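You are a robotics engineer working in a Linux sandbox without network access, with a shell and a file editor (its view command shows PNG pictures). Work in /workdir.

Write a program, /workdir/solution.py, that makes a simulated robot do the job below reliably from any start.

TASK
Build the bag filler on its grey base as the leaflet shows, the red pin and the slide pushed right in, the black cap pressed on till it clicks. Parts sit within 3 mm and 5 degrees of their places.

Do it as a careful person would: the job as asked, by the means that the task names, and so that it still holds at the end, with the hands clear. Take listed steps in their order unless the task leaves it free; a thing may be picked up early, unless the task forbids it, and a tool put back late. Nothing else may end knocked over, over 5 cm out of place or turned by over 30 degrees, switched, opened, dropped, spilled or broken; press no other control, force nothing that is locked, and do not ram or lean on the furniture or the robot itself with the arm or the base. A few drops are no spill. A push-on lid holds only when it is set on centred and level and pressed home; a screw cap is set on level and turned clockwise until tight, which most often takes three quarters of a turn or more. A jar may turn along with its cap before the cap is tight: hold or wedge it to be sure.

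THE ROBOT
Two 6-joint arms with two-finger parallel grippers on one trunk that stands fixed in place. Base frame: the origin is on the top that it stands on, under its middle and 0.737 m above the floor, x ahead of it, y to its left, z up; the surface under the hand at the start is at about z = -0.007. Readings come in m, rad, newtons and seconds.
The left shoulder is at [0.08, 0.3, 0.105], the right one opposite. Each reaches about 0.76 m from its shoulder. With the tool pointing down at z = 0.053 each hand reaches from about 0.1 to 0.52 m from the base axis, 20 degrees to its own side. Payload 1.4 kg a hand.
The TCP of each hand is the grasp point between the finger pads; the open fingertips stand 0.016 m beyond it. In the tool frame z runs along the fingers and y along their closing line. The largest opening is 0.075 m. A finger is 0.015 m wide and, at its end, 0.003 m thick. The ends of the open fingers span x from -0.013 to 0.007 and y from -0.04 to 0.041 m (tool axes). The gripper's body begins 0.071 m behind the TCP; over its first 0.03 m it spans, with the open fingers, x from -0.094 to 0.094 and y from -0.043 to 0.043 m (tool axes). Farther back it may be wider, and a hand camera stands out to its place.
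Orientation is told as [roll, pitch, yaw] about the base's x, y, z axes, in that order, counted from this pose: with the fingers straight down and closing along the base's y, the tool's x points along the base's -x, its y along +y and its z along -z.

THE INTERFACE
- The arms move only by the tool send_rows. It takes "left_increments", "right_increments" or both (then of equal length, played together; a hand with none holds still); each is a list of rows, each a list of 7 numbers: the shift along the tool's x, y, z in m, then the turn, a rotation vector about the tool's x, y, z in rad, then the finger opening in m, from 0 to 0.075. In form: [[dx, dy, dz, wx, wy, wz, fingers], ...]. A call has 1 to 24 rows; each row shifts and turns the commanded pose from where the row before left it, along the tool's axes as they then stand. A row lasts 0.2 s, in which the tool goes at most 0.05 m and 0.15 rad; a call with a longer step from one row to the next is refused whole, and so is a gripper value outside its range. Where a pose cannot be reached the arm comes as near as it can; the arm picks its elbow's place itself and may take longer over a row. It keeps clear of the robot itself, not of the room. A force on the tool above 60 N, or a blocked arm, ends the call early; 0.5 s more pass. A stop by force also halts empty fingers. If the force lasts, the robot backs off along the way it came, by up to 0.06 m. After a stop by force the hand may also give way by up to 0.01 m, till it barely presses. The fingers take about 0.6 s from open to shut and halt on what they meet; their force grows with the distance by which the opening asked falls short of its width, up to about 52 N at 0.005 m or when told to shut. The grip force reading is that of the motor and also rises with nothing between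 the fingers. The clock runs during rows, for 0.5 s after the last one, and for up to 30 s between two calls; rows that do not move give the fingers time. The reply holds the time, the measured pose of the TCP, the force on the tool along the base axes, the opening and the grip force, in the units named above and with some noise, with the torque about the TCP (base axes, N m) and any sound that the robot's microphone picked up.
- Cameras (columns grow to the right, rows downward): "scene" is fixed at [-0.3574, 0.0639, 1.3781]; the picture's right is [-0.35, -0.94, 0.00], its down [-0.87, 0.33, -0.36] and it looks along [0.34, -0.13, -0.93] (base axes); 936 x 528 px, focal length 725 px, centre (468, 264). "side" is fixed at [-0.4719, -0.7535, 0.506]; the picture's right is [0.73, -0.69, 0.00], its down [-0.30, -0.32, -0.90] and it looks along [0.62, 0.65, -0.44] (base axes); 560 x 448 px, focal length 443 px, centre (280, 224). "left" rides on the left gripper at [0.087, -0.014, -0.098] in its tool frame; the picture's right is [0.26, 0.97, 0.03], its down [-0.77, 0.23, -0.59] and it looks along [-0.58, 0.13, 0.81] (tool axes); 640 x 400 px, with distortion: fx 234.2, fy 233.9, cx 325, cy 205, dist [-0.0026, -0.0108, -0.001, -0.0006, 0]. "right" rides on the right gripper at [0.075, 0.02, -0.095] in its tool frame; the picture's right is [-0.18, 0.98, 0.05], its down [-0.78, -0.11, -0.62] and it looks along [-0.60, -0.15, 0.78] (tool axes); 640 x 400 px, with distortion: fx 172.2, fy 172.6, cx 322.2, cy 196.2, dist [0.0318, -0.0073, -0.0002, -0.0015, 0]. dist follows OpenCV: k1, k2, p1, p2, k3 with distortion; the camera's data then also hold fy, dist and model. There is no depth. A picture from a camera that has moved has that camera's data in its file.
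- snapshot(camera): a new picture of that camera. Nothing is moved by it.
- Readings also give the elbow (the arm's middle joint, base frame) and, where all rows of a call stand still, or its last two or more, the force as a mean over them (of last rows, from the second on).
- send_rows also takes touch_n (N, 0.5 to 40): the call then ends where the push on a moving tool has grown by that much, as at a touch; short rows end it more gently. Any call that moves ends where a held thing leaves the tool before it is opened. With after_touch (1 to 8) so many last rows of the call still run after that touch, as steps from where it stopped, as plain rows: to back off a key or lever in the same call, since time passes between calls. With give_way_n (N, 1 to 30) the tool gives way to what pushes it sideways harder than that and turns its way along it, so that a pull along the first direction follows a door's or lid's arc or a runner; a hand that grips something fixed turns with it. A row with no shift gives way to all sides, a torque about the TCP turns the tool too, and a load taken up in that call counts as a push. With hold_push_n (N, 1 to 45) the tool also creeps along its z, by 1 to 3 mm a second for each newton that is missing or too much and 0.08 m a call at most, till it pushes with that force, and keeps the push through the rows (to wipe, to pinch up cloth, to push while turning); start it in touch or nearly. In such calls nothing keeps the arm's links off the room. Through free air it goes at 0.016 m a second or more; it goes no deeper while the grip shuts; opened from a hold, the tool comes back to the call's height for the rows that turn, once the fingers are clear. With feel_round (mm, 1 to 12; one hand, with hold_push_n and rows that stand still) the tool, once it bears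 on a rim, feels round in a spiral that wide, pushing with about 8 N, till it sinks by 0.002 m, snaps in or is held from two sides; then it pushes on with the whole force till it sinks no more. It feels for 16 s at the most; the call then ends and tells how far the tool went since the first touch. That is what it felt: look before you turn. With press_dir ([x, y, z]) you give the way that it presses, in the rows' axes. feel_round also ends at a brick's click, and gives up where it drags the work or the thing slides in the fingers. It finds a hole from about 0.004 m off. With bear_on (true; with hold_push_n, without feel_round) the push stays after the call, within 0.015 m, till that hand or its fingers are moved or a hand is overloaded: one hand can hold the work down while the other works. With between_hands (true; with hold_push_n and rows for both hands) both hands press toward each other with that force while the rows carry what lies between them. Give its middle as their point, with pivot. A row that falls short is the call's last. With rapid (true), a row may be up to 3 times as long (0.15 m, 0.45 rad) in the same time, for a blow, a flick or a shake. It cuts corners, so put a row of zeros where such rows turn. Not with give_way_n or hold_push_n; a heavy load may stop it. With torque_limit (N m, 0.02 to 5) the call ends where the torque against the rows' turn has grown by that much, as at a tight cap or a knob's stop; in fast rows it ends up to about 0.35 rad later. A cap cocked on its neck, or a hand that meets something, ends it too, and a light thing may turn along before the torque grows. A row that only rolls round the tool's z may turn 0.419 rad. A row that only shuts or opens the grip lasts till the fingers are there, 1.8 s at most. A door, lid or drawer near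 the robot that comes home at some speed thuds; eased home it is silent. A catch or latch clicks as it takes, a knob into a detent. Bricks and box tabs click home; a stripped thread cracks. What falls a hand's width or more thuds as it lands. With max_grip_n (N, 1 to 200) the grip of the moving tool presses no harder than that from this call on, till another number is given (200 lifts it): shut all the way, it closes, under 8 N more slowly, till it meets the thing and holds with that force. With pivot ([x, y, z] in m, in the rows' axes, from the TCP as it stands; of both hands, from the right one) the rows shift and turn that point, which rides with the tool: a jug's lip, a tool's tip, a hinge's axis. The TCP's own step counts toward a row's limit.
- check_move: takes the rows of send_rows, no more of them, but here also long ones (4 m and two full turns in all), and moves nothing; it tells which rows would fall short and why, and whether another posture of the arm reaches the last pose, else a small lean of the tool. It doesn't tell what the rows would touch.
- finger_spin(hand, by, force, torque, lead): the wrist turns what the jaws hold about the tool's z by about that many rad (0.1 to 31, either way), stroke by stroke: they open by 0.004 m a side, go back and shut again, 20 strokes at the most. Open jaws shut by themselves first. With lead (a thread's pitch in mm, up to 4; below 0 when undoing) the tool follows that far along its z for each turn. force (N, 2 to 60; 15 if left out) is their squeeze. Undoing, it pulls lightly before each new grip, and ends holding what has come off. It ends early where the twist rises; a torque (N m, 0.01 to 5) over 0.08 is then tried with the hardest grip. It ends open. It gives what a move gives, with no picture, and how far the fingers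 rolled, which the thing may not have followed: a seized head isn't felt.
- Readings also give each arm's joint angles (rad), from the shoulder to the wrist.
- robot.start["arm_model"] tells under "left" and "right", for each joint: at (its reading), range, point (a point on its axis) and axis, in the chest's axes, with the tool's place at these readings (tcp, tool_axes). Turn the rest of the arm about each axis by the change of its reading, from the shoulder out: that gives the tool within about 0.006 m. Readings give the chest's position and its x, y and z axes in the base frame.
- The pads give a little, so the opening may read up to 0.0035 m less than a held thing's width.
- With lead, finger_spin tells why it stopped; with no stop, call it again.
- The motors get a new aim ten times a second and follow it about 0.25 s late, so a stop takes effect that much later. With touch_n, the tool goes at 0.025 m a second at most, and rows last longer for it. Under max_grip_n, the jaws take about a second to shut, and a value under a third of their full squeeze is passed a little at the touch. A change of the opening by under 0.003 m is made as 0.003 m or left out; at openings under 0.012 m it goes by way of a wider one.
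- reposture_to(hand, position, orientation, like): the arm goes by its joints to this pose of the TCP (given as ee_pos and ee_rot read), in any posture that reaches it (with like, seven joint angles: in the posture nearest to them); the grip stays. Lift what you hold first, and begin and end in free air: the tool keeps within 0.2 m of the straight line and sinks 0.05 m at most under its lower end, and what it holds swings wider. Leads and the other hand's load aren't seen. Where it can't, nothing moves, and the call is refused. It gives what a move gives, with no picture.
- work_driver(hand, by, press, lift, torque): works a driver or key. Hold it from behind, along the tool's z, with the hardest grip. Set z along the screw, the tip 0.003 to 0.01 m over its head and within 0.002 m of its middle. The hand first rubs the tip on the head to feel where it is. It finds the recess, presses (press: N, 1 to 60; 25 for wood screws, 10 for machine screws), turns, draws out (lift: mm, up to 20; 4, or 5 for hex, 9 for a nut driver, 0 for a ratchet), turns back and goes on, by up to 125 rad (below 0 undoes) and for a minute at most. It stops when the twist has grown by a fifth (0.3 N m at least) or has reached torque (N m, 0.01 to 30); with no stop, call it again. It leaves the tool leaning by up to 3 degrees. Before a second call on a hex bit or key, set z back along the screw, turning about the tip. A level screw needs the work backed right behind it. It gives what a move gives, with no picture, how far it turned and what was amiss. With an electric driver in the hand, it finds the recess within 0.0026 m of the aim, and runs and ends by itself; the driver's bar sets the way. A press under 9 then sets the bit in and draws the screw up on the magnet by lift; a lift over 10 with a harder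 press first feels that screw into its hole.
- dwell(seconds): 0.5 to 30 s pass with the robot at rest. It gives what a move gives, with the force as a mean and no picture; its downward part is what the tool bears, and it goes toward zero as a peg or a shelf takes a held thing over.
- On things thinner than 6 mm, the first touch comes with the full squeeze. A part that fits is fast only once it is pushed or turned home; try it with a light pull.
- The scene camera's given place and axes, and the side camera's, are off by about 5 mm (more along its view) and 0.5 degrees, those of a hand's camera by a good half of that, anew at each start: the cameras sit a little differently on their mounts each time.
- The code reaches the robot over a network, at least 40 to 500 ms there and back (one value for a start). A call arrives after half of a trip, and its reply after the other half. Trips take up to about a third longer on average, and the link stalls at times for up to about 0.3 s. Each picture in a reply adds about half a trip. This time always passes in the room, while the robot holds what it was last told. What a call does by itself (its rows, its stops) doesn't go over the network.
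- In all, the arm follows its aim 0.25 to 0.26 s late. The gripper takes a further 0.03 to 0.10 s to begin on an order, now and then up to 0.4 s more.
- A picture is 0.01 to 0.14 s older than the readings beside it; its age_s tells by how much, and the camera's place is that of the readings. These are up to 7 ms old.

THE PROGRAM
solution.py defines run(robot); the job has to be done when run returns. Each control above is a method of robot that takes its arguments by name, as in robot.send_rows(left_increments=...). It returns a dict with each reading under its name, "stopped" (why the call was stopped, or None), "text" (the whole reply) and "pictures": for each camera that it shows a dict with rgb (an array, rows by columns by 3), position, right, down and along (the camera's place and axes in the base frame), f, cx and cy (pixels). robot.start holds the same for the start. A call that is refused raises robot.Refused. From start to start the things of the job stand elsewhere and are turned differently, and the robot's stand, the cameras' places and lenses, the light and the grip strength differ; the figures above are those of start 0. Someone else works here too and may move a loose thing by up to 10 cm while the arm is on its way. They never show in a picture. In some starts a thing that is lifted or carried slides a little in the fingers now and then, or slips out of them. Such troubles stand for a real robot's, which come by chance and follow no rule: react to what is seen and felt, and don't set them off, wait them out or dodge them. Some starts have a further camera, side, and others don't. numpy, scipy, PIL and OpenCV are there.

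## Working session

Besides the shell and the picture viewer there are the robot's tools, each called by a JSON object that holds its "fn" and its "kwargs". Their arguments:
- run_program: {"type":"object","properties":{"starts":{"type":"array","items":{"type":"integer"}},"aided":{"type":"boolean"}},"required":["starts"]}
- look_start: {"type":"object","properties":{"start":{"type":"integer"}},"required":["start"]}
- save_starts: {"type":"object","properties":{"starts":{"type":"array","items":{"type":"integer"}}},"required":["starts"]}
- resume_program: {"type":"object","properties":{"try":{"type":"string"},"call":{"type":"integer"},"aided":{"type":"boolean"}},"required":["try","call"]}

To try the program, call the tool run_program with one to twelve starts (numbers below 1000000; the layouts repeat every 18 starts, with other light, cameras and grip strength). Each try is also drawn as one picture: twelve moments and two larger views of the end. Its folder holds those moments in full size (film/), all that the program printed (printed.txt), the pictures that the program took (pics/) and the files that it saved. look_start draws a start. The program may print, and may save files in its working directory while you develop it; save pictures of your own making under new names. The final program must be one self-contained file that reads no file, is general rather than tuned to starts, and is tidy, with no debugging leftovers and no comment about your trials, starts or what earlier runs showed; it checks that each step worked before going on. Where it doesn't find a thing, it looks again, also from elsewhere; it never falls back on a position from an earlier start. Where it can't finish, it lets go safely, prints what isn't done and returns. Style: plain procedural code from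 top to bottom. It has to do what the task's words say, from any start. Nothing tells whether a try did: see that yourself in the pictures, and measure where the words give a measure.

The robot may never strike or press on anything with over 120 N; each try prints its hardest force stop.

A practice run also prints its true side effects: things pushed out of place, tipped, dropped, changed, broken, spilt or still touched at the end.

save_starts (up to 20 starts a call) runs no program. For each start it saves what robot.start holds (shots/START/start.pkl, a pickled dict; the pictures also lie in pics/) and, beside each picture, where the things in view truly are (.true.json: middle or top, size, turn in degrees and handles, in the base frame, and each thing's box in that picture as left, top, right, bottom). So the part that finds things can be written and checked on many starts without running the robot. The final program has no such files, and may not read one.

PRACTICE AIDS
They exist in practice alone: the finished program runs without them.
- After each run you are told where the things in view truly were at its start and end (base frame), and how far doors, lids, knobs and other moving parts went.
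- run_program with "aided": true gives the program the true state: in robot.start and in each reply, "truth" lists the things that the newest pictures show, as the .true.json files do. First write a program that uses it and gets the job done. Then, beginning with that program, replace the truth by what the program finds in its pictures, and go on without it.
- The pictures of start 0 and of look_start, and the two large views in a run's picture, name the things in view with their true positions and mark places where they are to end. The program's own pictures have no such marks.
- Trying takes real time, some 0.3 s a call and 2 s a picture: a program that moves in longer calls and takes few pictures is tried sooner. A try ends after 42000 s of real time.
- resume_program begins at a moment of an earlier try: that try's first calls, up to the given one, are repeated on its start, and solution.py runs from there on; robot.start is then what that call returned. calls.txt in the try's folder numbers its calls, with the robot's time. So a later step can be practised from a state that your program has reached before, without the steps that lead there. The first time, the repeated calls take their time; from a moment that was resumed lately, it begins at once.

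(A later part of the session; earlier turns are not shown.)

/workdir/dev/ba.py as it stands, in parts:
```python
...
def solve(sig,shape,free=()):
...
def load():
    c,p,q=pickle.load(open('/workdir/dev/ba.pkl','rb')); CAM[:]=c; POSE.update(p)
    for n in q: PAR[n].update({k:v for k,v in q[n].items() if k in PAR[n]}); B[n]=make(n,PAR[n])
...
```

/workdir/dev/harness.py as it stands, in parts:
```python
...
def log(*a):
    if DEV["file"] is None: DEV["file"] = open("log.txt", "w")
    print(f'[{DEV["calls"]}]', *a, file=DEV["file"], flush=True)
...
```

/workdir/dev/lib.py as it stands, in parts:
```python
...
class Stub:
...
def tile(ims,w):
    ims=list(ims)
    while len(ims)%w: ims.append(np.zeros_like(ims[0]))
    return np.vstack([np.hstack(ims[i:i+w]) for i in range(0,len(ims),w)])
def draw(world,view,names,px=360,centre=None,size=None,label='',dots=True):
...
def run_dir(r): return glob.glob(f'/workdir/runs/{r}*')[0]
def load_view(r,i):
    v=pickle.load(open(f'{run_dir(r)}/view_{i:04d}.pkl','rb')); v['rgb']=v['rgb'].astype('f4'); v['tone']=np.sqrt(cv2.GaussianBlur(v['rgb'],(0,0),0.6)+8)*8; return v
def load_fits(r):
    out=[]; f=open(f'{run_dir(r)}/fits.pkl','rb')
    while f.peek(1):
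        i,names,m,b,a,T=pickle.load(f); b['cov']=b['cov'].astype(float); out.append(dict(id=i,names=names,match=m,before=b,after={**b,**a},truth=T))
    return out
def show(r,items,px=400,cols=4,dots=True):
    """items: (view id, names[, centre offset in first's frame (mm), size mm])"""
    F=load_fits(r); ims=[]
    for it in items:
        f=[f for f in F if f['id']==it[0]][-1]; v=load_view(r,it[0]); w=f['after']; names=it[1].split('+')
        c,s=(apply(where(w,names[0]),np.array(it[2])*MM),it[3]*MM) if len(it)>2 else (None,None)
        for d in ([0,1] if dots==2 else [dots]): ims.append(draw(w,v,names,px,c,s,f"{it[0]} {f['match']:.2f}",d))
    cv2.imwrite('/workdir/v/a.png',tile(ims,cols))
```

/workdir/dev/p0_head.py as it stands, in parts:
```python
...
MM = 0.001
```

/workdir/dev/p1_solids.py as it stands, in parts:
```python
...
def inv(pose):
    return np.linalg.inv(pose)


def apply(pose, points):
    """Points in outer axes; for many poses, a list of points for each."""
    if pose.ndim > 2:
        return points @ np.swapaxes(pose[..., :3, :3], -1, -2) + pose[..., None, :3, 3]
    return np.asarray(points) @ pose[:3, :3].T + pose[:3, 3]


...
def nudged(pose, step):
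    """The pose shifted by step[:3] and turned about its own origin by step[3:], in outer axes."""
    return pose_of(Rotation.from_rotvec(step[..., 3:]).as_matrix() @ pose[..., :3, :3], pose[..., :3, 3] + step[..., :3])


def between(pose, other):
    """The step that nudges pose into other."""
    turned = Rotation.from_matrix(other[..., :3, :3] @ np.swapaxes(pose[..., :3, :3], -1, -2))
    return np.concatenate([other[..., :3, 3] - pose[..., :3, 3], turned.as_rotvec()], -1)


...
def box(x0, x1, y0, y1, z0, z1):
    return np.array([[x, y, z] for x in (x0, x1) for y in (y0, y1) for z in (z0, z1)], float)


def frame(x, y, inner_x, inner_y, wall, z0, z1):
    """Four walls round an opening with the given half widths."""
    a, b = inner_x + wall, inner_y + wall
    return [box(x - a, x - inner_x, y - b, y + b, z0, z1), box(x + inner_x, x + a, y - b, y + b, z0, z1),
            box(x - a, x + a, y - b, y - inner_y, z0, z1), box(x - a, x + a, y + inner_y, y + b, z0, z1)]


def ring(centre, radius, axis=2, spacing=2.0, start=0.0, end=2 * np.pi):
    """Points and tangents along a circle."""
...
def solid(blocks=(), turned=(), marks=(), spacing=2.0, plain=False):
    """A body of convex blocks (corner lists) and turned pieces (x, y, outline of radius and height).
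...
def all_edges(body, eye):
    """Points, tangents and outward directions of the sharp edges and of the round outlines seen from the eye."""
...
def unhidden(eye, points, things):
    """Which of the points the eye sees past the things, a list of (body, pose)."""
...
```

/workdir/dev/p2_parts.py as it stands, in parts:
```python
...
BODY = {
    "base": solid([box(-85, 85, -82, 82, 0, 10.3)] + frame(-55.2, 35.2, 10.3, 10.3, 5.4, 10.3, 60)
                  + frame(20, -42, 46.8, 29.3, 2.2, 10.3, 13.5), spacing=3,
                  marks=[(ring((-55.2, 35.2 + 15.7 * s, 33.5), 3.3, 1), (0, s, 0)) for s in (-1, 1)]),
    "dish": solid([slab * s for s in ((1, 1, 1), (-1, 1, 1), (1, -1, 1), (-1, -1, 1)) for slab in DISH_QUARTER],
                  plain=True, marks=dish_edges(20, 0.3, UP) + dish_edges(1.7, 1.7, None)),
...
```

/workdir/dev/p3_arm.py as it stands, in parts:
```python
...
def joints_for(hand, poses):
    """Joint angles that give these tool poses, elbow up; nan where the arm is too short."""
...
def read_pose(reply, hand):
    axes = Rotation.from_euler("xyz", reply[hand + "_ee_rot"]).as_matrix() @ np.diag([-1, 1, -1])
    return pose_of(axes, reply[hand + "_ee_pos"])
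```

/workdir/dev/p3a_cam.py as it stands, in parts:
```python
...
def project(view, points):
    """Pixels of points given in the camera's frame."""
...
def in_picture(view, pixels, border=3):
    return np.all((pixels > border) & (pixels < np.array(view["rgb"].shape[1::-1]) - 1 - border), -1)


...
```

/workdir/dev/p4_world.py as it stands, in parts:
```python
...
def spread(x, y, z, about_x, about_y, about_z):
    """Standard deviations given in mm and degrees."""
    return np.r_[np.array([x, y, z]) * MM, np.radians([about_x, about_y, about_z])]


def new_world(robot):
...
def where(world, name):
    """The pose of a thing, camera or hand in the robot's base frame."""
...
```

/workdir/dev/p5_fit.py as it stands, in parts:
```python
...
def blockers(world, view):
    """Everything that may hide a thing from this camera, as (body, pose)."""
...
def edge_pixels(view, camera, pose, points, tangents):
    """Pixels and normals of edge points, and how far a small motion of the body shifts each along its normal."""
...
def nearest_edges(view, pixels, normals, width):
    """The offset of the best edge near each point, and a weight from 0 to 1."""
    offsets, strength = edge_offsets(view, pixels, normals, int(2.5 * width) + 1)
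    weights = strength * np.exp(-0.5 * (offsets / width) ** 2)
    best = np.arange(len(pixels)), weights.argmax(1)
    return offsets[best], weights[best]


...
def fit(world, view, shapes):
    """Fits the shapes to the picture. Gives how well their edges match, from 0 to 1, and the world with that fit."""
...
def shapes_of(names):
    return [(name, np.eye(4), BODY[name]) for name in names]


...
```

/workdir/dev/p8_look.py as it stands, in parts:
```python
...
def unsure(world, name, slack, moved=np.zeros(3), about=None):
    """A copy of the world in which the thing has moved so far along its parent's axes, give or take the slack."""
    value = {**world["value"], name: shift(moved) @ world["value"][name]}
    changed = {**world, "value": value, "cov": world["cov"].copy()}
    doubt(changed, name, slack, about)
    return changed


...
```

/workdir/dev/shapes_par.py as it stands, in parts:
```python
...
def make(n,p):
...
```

```bash
cd /workdir/dev; cat > refit.py <<'E'
"""refit(runs, name, make, params): per-view free pose + shared shape params"""
import lib; from lib import *
def cases(runs,name,far=0.3,ids=None):
    out=[]
    for r in runs:
        last={}
        for f in load_fits(r):
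            if name in f['names'] and f['id'] and f['match']>0.48 and (ids is None or ids(r,f['id'])): last[f['id']]=f
        for i,f in last.items():
            w=f['after']; v=load_view(r,i); cam=where(w,v['camera']); P=where(w,name)
            if np.linalg.norm(cam[:3,3]-P[:3,3])<far: out.append(dict(v=v,w=w,cam=cam,P=P,P0=P,others=[t for t in blockers(w,v) if t[0] is not BODY[name]],id=f'{r}:{i}'))
    return out
def refit(C,name,make,par,sigs=(2,1.5,1.2,1,1,1,.8,.8)):
    keys=list(par)
    for sig in sigs:
        B=make(**par); D={}
        for k in keys:
            for e in (1e-3,-1e-3):
                b=make(**{**par,k:par[k]+e})
                if len(b['points'])==len(B['points']): D[k]=b,e; break
        N=6*len(C)+len(keys); H=np.zeros((N,N)); g=np.zeros(N); tot=[]
        for i,c in enumerate(C):
            v,cam,P=c['v'],c['cam'],c['P']; eye=apply(inv(P),cam[:3,3]); p,t,o=all_edges(B,eye)
            ok=in_picture(v,project(v,apply(inv(cam)@P,p))); ok[ok]=unhidden(cam[:3,3],apply(P,p[ok]+.25*MM*o[ok]),c['others']+[(B,P)])
            s=slice(6*i,6*i+6); W=1/spread(3,3,3,1.5,1.5,1.5)**2; H[s,s]+=np.diag(W); g[s]+=W*between(P,c['P0'])
            if ok.sum()<10: continue
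            uv,nr,_=edge_pixels(v,cam,P,p[ok],t[ok]); r,w=nearest_edges(v,uv,nr,sig); tot.append(w); c['m']=w.mean()
            f=lambda po,Q:((project(v,apply(inv(cam)@po,Q[ok]))-uv)*nr).sum(1)
            J=[f(nudged(P,e*1e-6),p)/1e-6 for e in np.eye(6)]; idx=list(range(6*i,6*i+6))
            for j,k in enumerate(keys):
                if k in D:
                    Q=all_edges(D[k][0],eye)[0]
                    if len(Q)==len(p): d=f(P,Q)/D[k][1]; J.append(np.where(abs(d)<20,d,0)); idx.append(6*len(C)+j)
            J=np.array(J).T; H[np.ix_(idx,idx)]+=J.T@(J*w[:,None]); g[idx]+=J.T@(w*r)
        for j in range(6*len(C),N): H[j,j]+=2
        x=np.linalg.solve(H,g)*1.3
        for i,c in enumerate(C): c['P']=nudged(c['P'],x[6*i:6*i+6])
        for j,k in enumerate(keys): par[k]+=float(x[6*len(C)+j])
    print(name,len(C),'views',round(np.concatenate(tot).mean(),3),' '.join('%s=%.1f'%kv for kv in par.items()),flush=True)
    BODY[name]=make(**par)
def pics(C,name,px=320,dots=1,centre=None,size=None):
    out=[]
    for c in C:
        w={**c['w'],'value':{**c['w']['value'],name:c['P']},'parent':{**c['w']['parent'],name:None}}
        for d in ([0,1] if dots==2 else [dots]): out.append(draw(w,c['v'],[name],px,None if centre is None else apply(c['P'],np.array(centre)*MM),size,f"{c['id']} {c.get('m',0):.2f}",d))
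    return out
def out(ims,cols): cv2.imwrite('/workdir/v/a.png',tile(ims,cols))
E
cat > t.py <<'E'
from refit import *
C=cases(['014','013'],'base',0.3,lambda r,i:i<200)
def mk(e,b,t,sx,sy,si,sw,fx,fy,fa,fb,fw,fh,hz,hr):
    o=si+sw
    return solid([box(-85+e,85-e,-82+e,82-e,b,t)]+frame(sx,sy,si,si,sw,12,60)+frame(fx,fy,fa,fb,fw,12,fh),marks=[(ring((sx,sy+s*o,hz),hr,1),(0,s,0)) for s in (-1,1)],spacing=3)
par=dict(b=.8,t=11.2,sx=-55.2,sy=35.2,si=10.3,sw=5.4,fx=20,fy=-42,fa=46.5,fb=29.3,fw=2.8,fh=15.5,hz=34,hr=3.3)
refit(C,'base',lambda **k:mk(e=.5,**k),par)
out(pics([c for c in C if c['id'] in('014:95','014:38','014:157')],'base',420,2,(-10,-10,20),.16)[:4],4)
E
time python3 t.py
```

```text
base 12 views 0.657 b=1.2 t=11.2 sx=-55.6 sy=35.9 si=10.1 sw=5.8 fx=19.8 fy=-41.3 fa=45.8 fb=28.9 fw=3.1 fh=15.3 hz=34.3 hr=3.7
real	0m2.387s
user	0m4.254s
sys	0m0.132s
```

View /workdir/v/a.png

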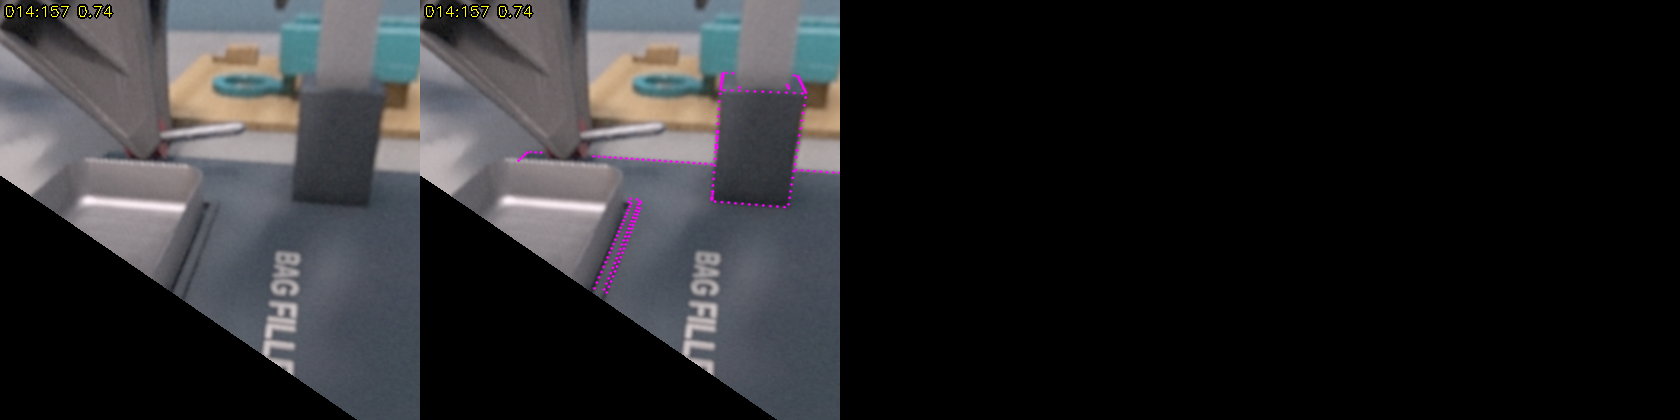

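```bash
cd /workdir; grep -n "cost\|picked\|failed\|set down\|NOT SEEN" runs/014*/log.txt | grep -v "base+" | sed -n '9,60p' | cut -c1-170; grep " hopper \| lid \| cover \| spout \| slide \| cap " runs/014*/log.txt | grep see | cut -c1-175 | awk 'NR<=60' | grep -v NOT | cut -c1-60 | tr '\n' ';'
```

```text
66:[142] pin left cost 0.6589241122507901 spot False grip [4.6 0.0 4.1] [-0.0 0.8 0.6] [-1.0 -0.0 -0.0]
70:[150] picked 16.400000000000002
87:[177]  see l177 pin 29 NOT SEEN [0.0 0.0 0.0 0.0 0.0 0.0] err [6.3 -1.6 -6.7] yaw 3.6 tilt 96.2/101
97:[189] head left cost 2.1513560285681153 spot False grip [32.9 0.0 60.6] [-0.0 0.5 -0.8] [-1.0 -0.0 0.0]
101:[202] picked 30.4
140:[273] cap left cost 0.7622044921116478 spot False grip [4.9 0.0 19.0] [0.4 0.0 -0.9] [0.0 1.0 0.0]
144:[286] picked 27.0
160:[313]  see l313 cap 31 NOT SEEN [0.0 0.0 0.0 0.0 0.0 0.0] 
174:[329] spout left cost 0.7049207859935278 spot False grip [18.7 0.0 50.0] [0.4 0.0 -0.9] [0.0 1.0 0.0]
178:[341] picked 52.699999999999996
194:[366] slide right cost 1.8468210267462248 spot False grip [13.4 -51.0 38.1] [-0.4 -0.0 -0.9] [0.0 -1.0 0.0]
198:[379] picked 10.9
213:[406]  see l406 slide 30 NOT SEEN [0.0 0.0 0.0 0.0 0.0 0.0] err [38.5 -10.9 27.0] yaw -19.1 tilt 0.7/63
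222:[419] cover right cost 1.8194873052727014 spot False grip [7.1 0.0 24.0] [0.4 -0.1 -0.9] [0.2 1.0 0.0]
226:[430] picked 47.4
239:[453]  see r453 hopper 47 53 NOT SEEN [0.0 0.0 0.0 0.0 0.0 0.0] err [-3.9 1.2 -1.9] yaw -0.7 tilt 0.0/0
241:[455] hopper right cost 1.2771217929472405 spot False grip [48.9 47.0 66.2] [-0.0 0.6 -0.8] [-1.0 -0.0 0.0]
245:[470] picked 3.1
261:[494] lid right cost 2.062976780682633 spot False grip [14.1 0.0 24.9] [0.6 0.0 -0.8] [0.0 1.0 0.0]
265:[507] picked 20.5
[273]  see l273 cap 81 82 moved [-4.1 -4.1 -0.7 0.0 -0.0 -0.;[277]  see l277 cap 65 moved [6.9 6.5 -0.8 -0.1 0.1 -0.0] er;[279]  see l279 cap 69 moved [1.8 2.1 -0.5 0.0 0.0 -0.0] err;[286]  see l286 cap 68 69 69 31 moved [0.8 2.1 -0.8 -0.1 1.2;[288]  see l288 cap 73 73 72 40 moved [0.5 -0.0 -0.1 0.8 0.6;[293]  see l291 cap 77 77 77 39 moved [0.5 -0.2 -0.4 0.0 0.1;[329]  see r329 spout 81 83 moved [3.0 0.1 0.4 0.1 0.1 0.0] ;[333]  see l333 spout 78 moved [1.3 -0.1 0.3 0.0 0.1 0.0] er;[335]  see l335 spout 72 moved [0.8 0.2 0.1 0.0 0.0 0.0] err;[341]  see l341 spout 65 65 65 22 moved [-0.2 -0.1 0.5 0.2 0;[343]  see l343 spout 70 70 70 31 moved [-1.6 0.9 0.2 0.1 -0;[349]  see l347 spout 68 68 68 26 moved [-0.2 0.1 0.2 0.1 0.;[366]  see r366 slide 78 78 moved [-1.6 -7.6 0.2 0.0 -0.0 -1;[370]  see r370 slide 67 moved [-0.0 0.8 0.1 -0.1 0.0 -0.0] ;[372]  see r372 slide 70 moved [0.6 -0.1 -0.0 -0.1 0.0 -0.2];[379]  see r379 slide 74 74 74 30 moved [-1.1 -0.2 0.7 0.0 0;[381]  see r381 slide 76 76 76 37 moved [0.1 0.2 0.1 0.3 0.0;[388]  see r386 slide 80 80 80 34 moved [-0.1 -0.2 0.0 -0.2 ;[419]  see l419 cover 65 67 moved [-1.2 -4.0 0.5 -0.0 0.1 -1;[423]  see r423 cover 58 moved [-0.6 0.2 0.2 0.0 -0.0 0.2] e;[425]  see r425 cover 55 moved [-0.4 0.1 0.1 -0.0 -0.0 -0.0];[430]  see r430 cover 55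 54 50 22 moved [0.1 -0.2 1.4 0.8 0.;[432]  see r432 cover 59 59 57 34 moved [-0.1 -0.3 0.1 -0.3 ;[439]  see r437 cover 59 58 59 28 moved [-0.0 -0.1 0.0 -0.2 ;[455]  see r455 hopper 65 65 moved [6.6 -9.6 -0.0 0.0 0.1 -0;[459]  see r459 hopper 56 moved [1.0 0.0 -0.0 -0.0 0.3 0.0] ;[462]  see r462 hopper 51 moved [0.1 -0.5 0.0 -0.0 0.1 -0.0];[470]  see r470 hopper 50 51 50 25 moved [-0.1 -0.2 0.0 -0.2;[472]  see r472 hopper 51 51 51 31 moved [-0.1 0.2 0.0 -0.1 ;[478]  see r476 hopper 50 50 49 30 moved [0.1 -0.4 0.1 -0.0 ;[494]  see r494 lid 79 80 moved [5.5 -1.5 0.0 0.1 -0.1 -0.0];[498]  see r498 lid 67 moved [-1.4 -0.0 0.1 0.0 -0.1 -0.0] e;[501]  see r501 lid 64 moved [0.2 -0.8 -0.0 0.0 -0.1 0.0] er;[507]  see r507 lid 57 58 56 12 moved [1.0 -0.3 -0.0 0.4 0.1;[509]  see r509 lid 58 58 59 26 moved [0.0 0.6 0.2 0.7 0.4 0;[515]  see r513 lid 58 58 58 24 moved [0.1 0.4 0.1 0.6 0.7 0;
```

```bash
cd /workdir/dev; cat > t.py <<'E'
from refit import *
F=load_fits('014'); ims=[]
for n,ids in (('hopper',(453,455,476,478)),('lid',(494,507,513,515))):
    for i in ids:
        f=[f for f in F if f['id']==i][-1]; ims.append(draw(f['after'],load_view('014',i),[n],400,label=i,size=.14))
out(ims,4)
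E
time python3 t.py
```

```text
real	0m0.794s
user	0m1.021s
sys	0m0.092s
```

View /workdir/v/a.png

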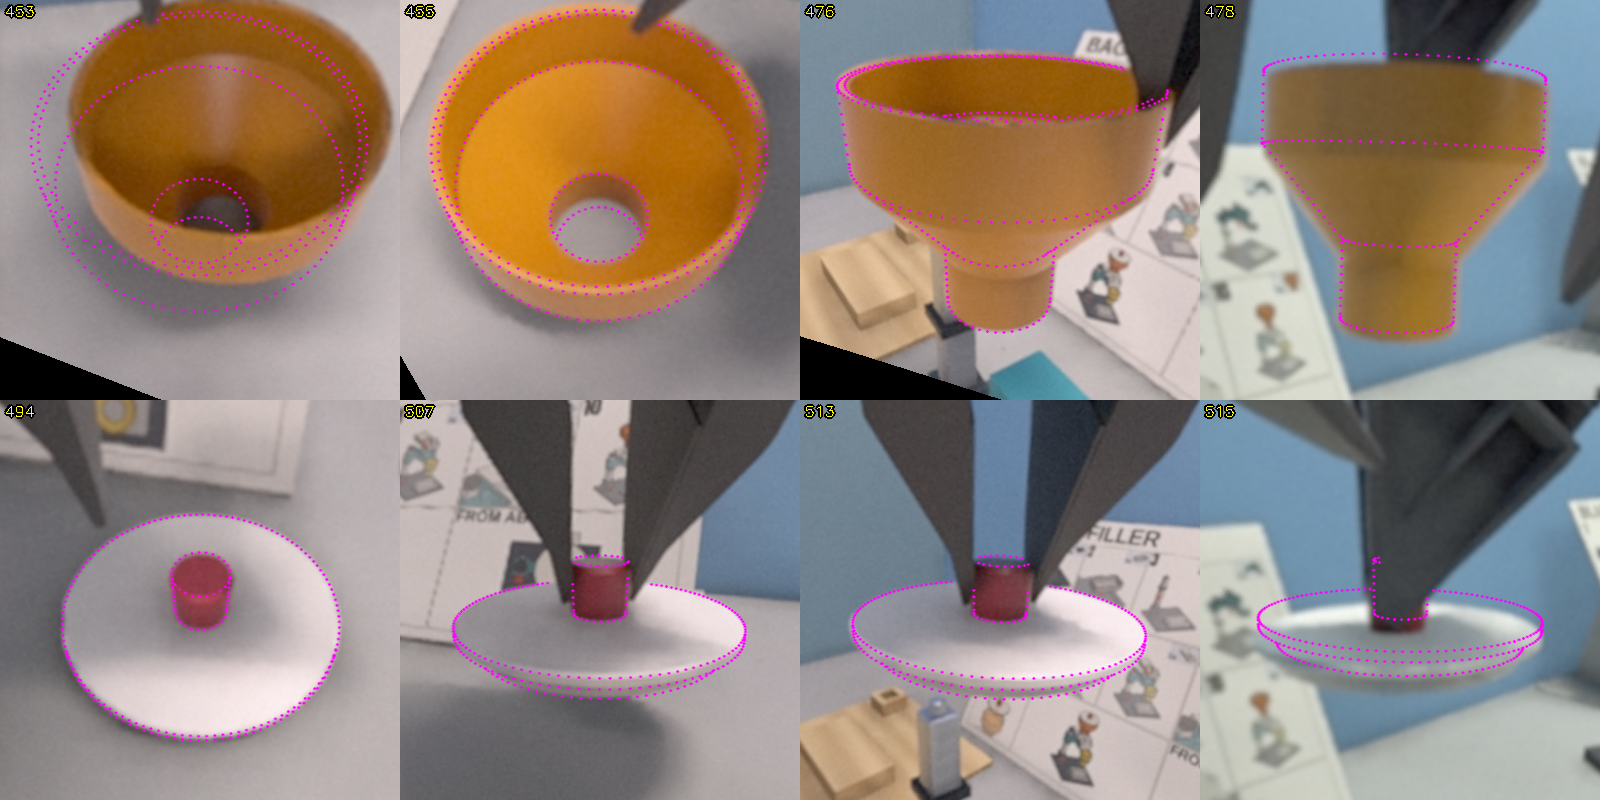

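```bash
cd /workdir/dev; cat >> refit.py <<'E'
def extra(r,name,ids):
    F=load_fits(r); C=[]
    for i in ids:
        w={**new_world(Stub(3)),**[f for f in F if f['id']==i][-1]['after']}; v=load_view(r,i)
        m,w=fit(unsure(w,name,spread(5,5,5,3,5,3)),v,shapes_of([name])); P=where(w,name)
        C.append(dict(v=v,w=w,cam=where(w,v['camera']),P=P,P0=P,others=[t for t in blockers(w,v) if t[0] is not BODY[name]],id=f'{r}:{i}'))
    return C
E
cat > t.py <<'E'
from refit import *
C=extra('014','hopper',(455,476,478,453,459,462,470,472))
refit(C,'hopper',lambda r,n,s,ri,si,ni,r2:solid(turned=[(0,0,[(r2,0),(r,0),(r,n),(48,s),(48,84),(ri,84),(ri,si),(r2,ni)])],spacing=3),dict(r=20.5,n=25,s=60,ri=45.3,si=61,ni=26,r2=18))
ims=pics(C[:3],'hopper',400,size=.13)
C=extra('014','lid',(507,515,494,498,501,509,513))
refit(C,'lid',lambda r,a,b,c,k0,k1,e:solid(turned=[(0,0,[(0,0),(r,0),(r,a),(49,a),(49-e,b),(k0,c),(k1,28),(0,28)])],spacing=2.5),dict(r=43.5,a=5.5,b=9,c=9.5,k0=9,k1=10,e=.3))
ims+=pics(C[:2],'lid',400,size=.12)
C=extra('014','pin',(157,172,119,121,132,146,187))
refit(C,'pin',lambda r,h,sr,t,tr:solid(turned=[(0,0,[(0,0),(r,0),(r,h),(sr,h),(sr,t),(tr,54),(0,54)])],spacing=1.5),dict(r=9,h=15,sr=2.6,t=50,tr=1),(4,3,2,1.5,1,1,1))
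ims+=pics(C[:3],'pin',400,size=.07)
out(ims,4)
C=extra('014','cap',(273,277,279,286,288,291,293))
refit(C,'cap',lambda r,a,b:solid(turned=[(0,0,[(0,0),(r,0),(r,a),(b,14),(0,14)])],spacing=1.5),dict(r=14,a=12.5,b=12))
E
time python3 t.py
```

```text
hopper 8 views 0.632 r=20.0 n=23.5 s=58.0 ri=45.3 si=59.9 ni=24.1 r2=18.9
lid 7 views 0.717 r=41.8 a=6.6 b=9.3 c=10.2 k0=9.7 k1=9.7 e=-0.7
pin 7 views 0.738 r=9.0 h=15.2 sr=2.9 t=50.2 tr=2.1
cap 7 views 0.791 r=14.1 a=11.8 b=11.3
real	0m7.810s
user	0m12.540s
sys	0m0.527s
```

View /workdir/v/a.png

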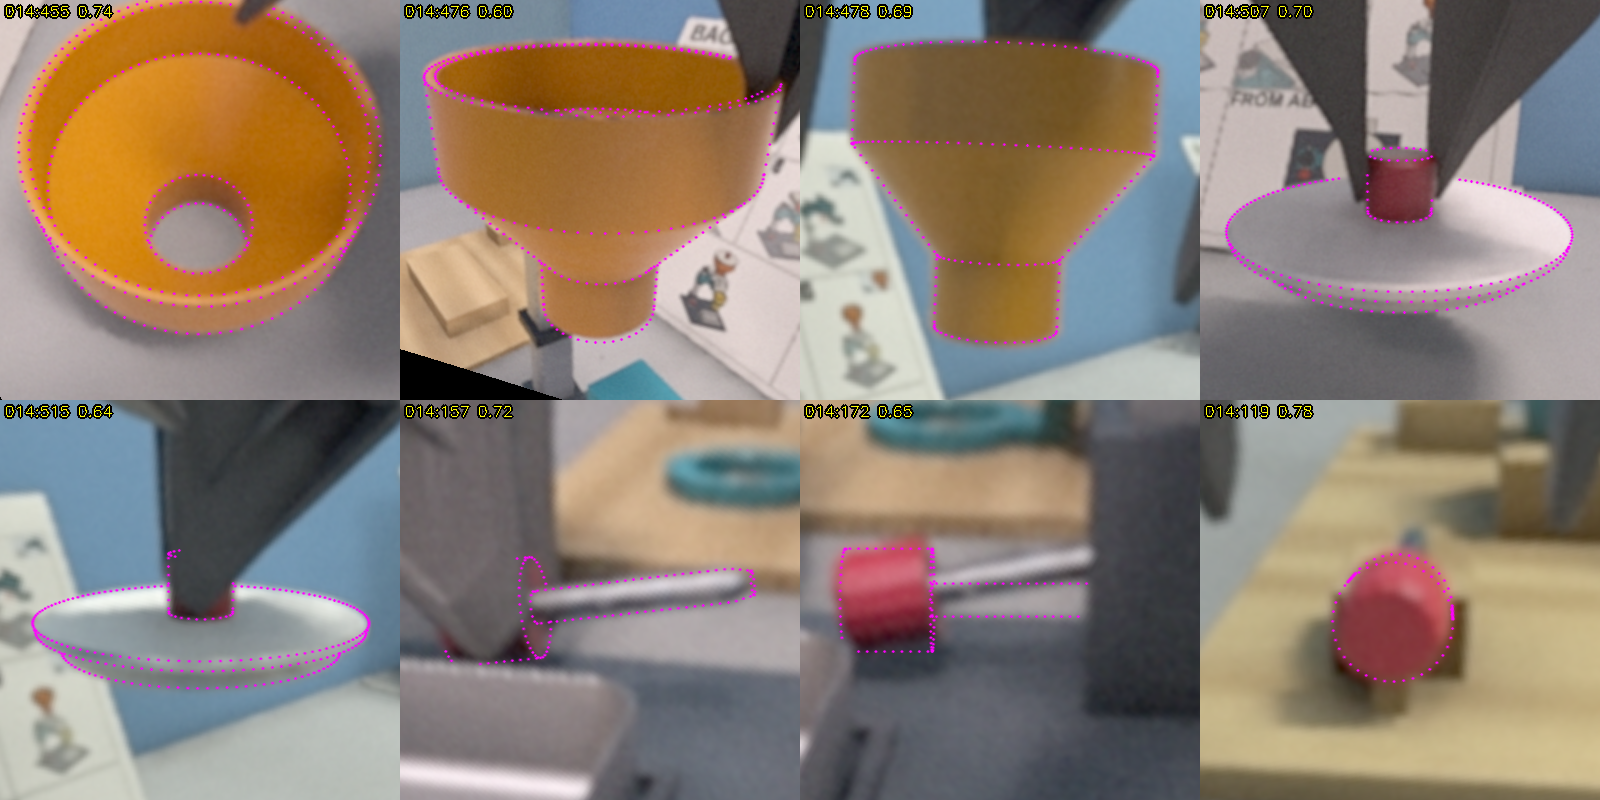

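```bash
cd /workdir/dev; cat > calls.py <<'E'
from lib import *
r_,a,b=sys.argv[1],int(sys.argv[2]),int(sys.argv[3])
np.set_printoptions(formatter={'float':lambda x:f'{x:.1f}'})
for n,name,kw,r in pickle.load(open(run_dir(r_)+'/log.pkl','rb')):
    if a<=n<=b:
        if name=='snapshot': print(n,'snap',kw['camera']); continue
        h='left' if 'left_increments' in kw else 'right'; rows=np.array(kw[h+'_increments'])
        print(n,h[0],len(rows),'jaw %.1f>%.1f'%(rows[-1,6]*1e3,r[h+'_opening']*1e3),np.array(r[h+'_ee_pos'])*1e3,np.degrees(r[h+'_ee_rot']),'F',np.array(r[h+'_wrist_force']),'j',np.degrees(joints_for(h,read_pose(r,h))).round().astype(int),r['stopped'] or '')
E
python3 calls.py 014 120 149
```

```text
120 l 2 jaw 40.0>40.0 [306.9 402.8 43.5] [-0.9 -40.7 -8.4] F [0.0 1.7 1.4] j [ 34 -19  54  23 -27  35] 
121 snap left
122 l 2 jaw 40.0>40.0 [321.8 399.6 24.6] [-1.0 -39.9 -9.0] F [-0.7 0.1 2.2] j [ 31 -13  55  16 -25  33] 
123 l 1 jaw 0.0>23.6 [322.1 399.4 24.1] [-0.9 -39.9 -8.6] F [0.0 1.4 1.2] j [ 31 -13  55  16 -25  32] 
124 l 2 jaw 0.0>23.6 [321.8 400.4 24.2] [-0.9 -39.9 -8.5] F [-0.6 -0.4 0.9] j [ 31 -13  55  16 -25  32] 
125 l 1 jaw 40.0>39.7 [321.9 400.3 24.2] [-0.9 -39.9 -8.5] F [-0.7 -0.5 0.2] j [ 31 -13  55  16 -25  32] 
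126 l 3 jaw 40.0>39.7 [291.2 404.0 52.8] [-1.2 -39.3 -8.0] F [-0.1 -0.1 -1.1] j [ 36 -22  53  29 -27  37] 
127 l 2 jaw 75.0>74.7 [269.0 405.3 90.9] [-6.6 -28.9 2.4] F [-0.1 -0.8 -2.6] j [ 36 -20  40  49 -21  32] 
128 snap left
129 l 2 jaw 40.0>39.7 [292.9 406.6 58.8] [-0.9 -39.3 -8.6] F [1.7 1.5 1.4] j [ 36 -21  52  30 -27  38] 
130 snap left
131 l 2 jaw 40.0>39.7 [308.7 402.1 44.9] [-0.7 -40.4 -9.9] F [-1.1 0.8 1.9] j [ 34 -18  53  23 -27  36] 
132 snap left
133 l 2 jaw 40.0>39.7 [323.5 399.0 25.8] [-0.4 -40.1 -10.4] F [-0.6 2.1 1.1] j [ 31 -13  55  16 -25  34] 
134 l 1 jaw 40.0>39.7 [321.4 399.1 23.1] [-1.2 -39.5 -9.5] F [1.5 -0.3 0.1] j [ 31 -13  55  16 -25  34] 
135 l 1 jaw 40.0>39.7 [321.5 398.7 23.1] [-1.3 -39.5 -9.4] F [-0.1 -0.4 0.4] j [ 31 -13  55  16 -25  33] 
136 l 1 jaw 40.0>39.7 [322.1 399.6 23.6] [-1.2 -39.6 -9.5] F [-1.2 -1.6 -1.4] j [ 31 -12  55  16 -25  34] 
137 l 1 jaw 0.0>23.6 [321.9 400.6 23.9] [-0.8 -39.6 -9.6] F [-1.7 -0.3 2.0] j [ 31 -13  55  16 -25  34] 
138 l 2 jaw 0.0>23.6 [322.0 400.4 23.8] [-0.9 -39.6 -9.6] F [-0.7 -0.3 3.2] j [ 31 -13  55  16 -25  34] 
139 l 1 jaw 40.0>39.7 [322.0 400.3 23.8] [-0.9 -39.6 -9.6] F [-0.3 -0.9 0.0] j [ 31 -13  55  16 -25  34] 
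140 l 3 jaw 40.0>39.7 [292.5 403.7 53.4] [-1.2 -39.0 -9.1] F [1.3 -1.2 -1.3] j [ 36 -21  52  30 -27  38] 
141 l 2 jaw 75.0>74.7 [282.3 408.8 80.4] [-10.8 -31.4 3.0] F [-1.8 -1.7 -1.3] j [ 38 -16  40  45 -27  34] 
142 snap left
143 l 2 jaw 40.0>39.7 [292.6 407.9 58.6] [-0.9 -39.1 -8.8] F [2.9 2.3 1.1] j [ 37 -21  51  31 -27  39] 
144 snap left
145 l 2 jaw 40.0>39.7 [308.8 400.9 44.3] [-0.4 -40.7 -11.0] F [-2.0 0.4 1.5] j [ 34 -18  54  23 -28  37] 
146 snap left
147 l 2 jaw 40.0>39.7 [321.4 399.7 24.9] [-1.0 -39.8 -10.0] F [-1.9 -0.5 0.0] j [ 31 -13  55  17 -26  34] 
148 l 1 jaw 0.0>16.4 [321.8 400.4 24.8] [-0.7 -39.8 -9.9] F [-1.7 -0.2 3.0] j [ 31 -13  55  16 -25  34] 
149 l 4 jaw 0.0>16.4 [320.2 398.3 68.2] [-1.5 -38.9 -9.4] F [0.4 0.0 -1.6] j [ 31 -17  47  30 -25  34] 
```

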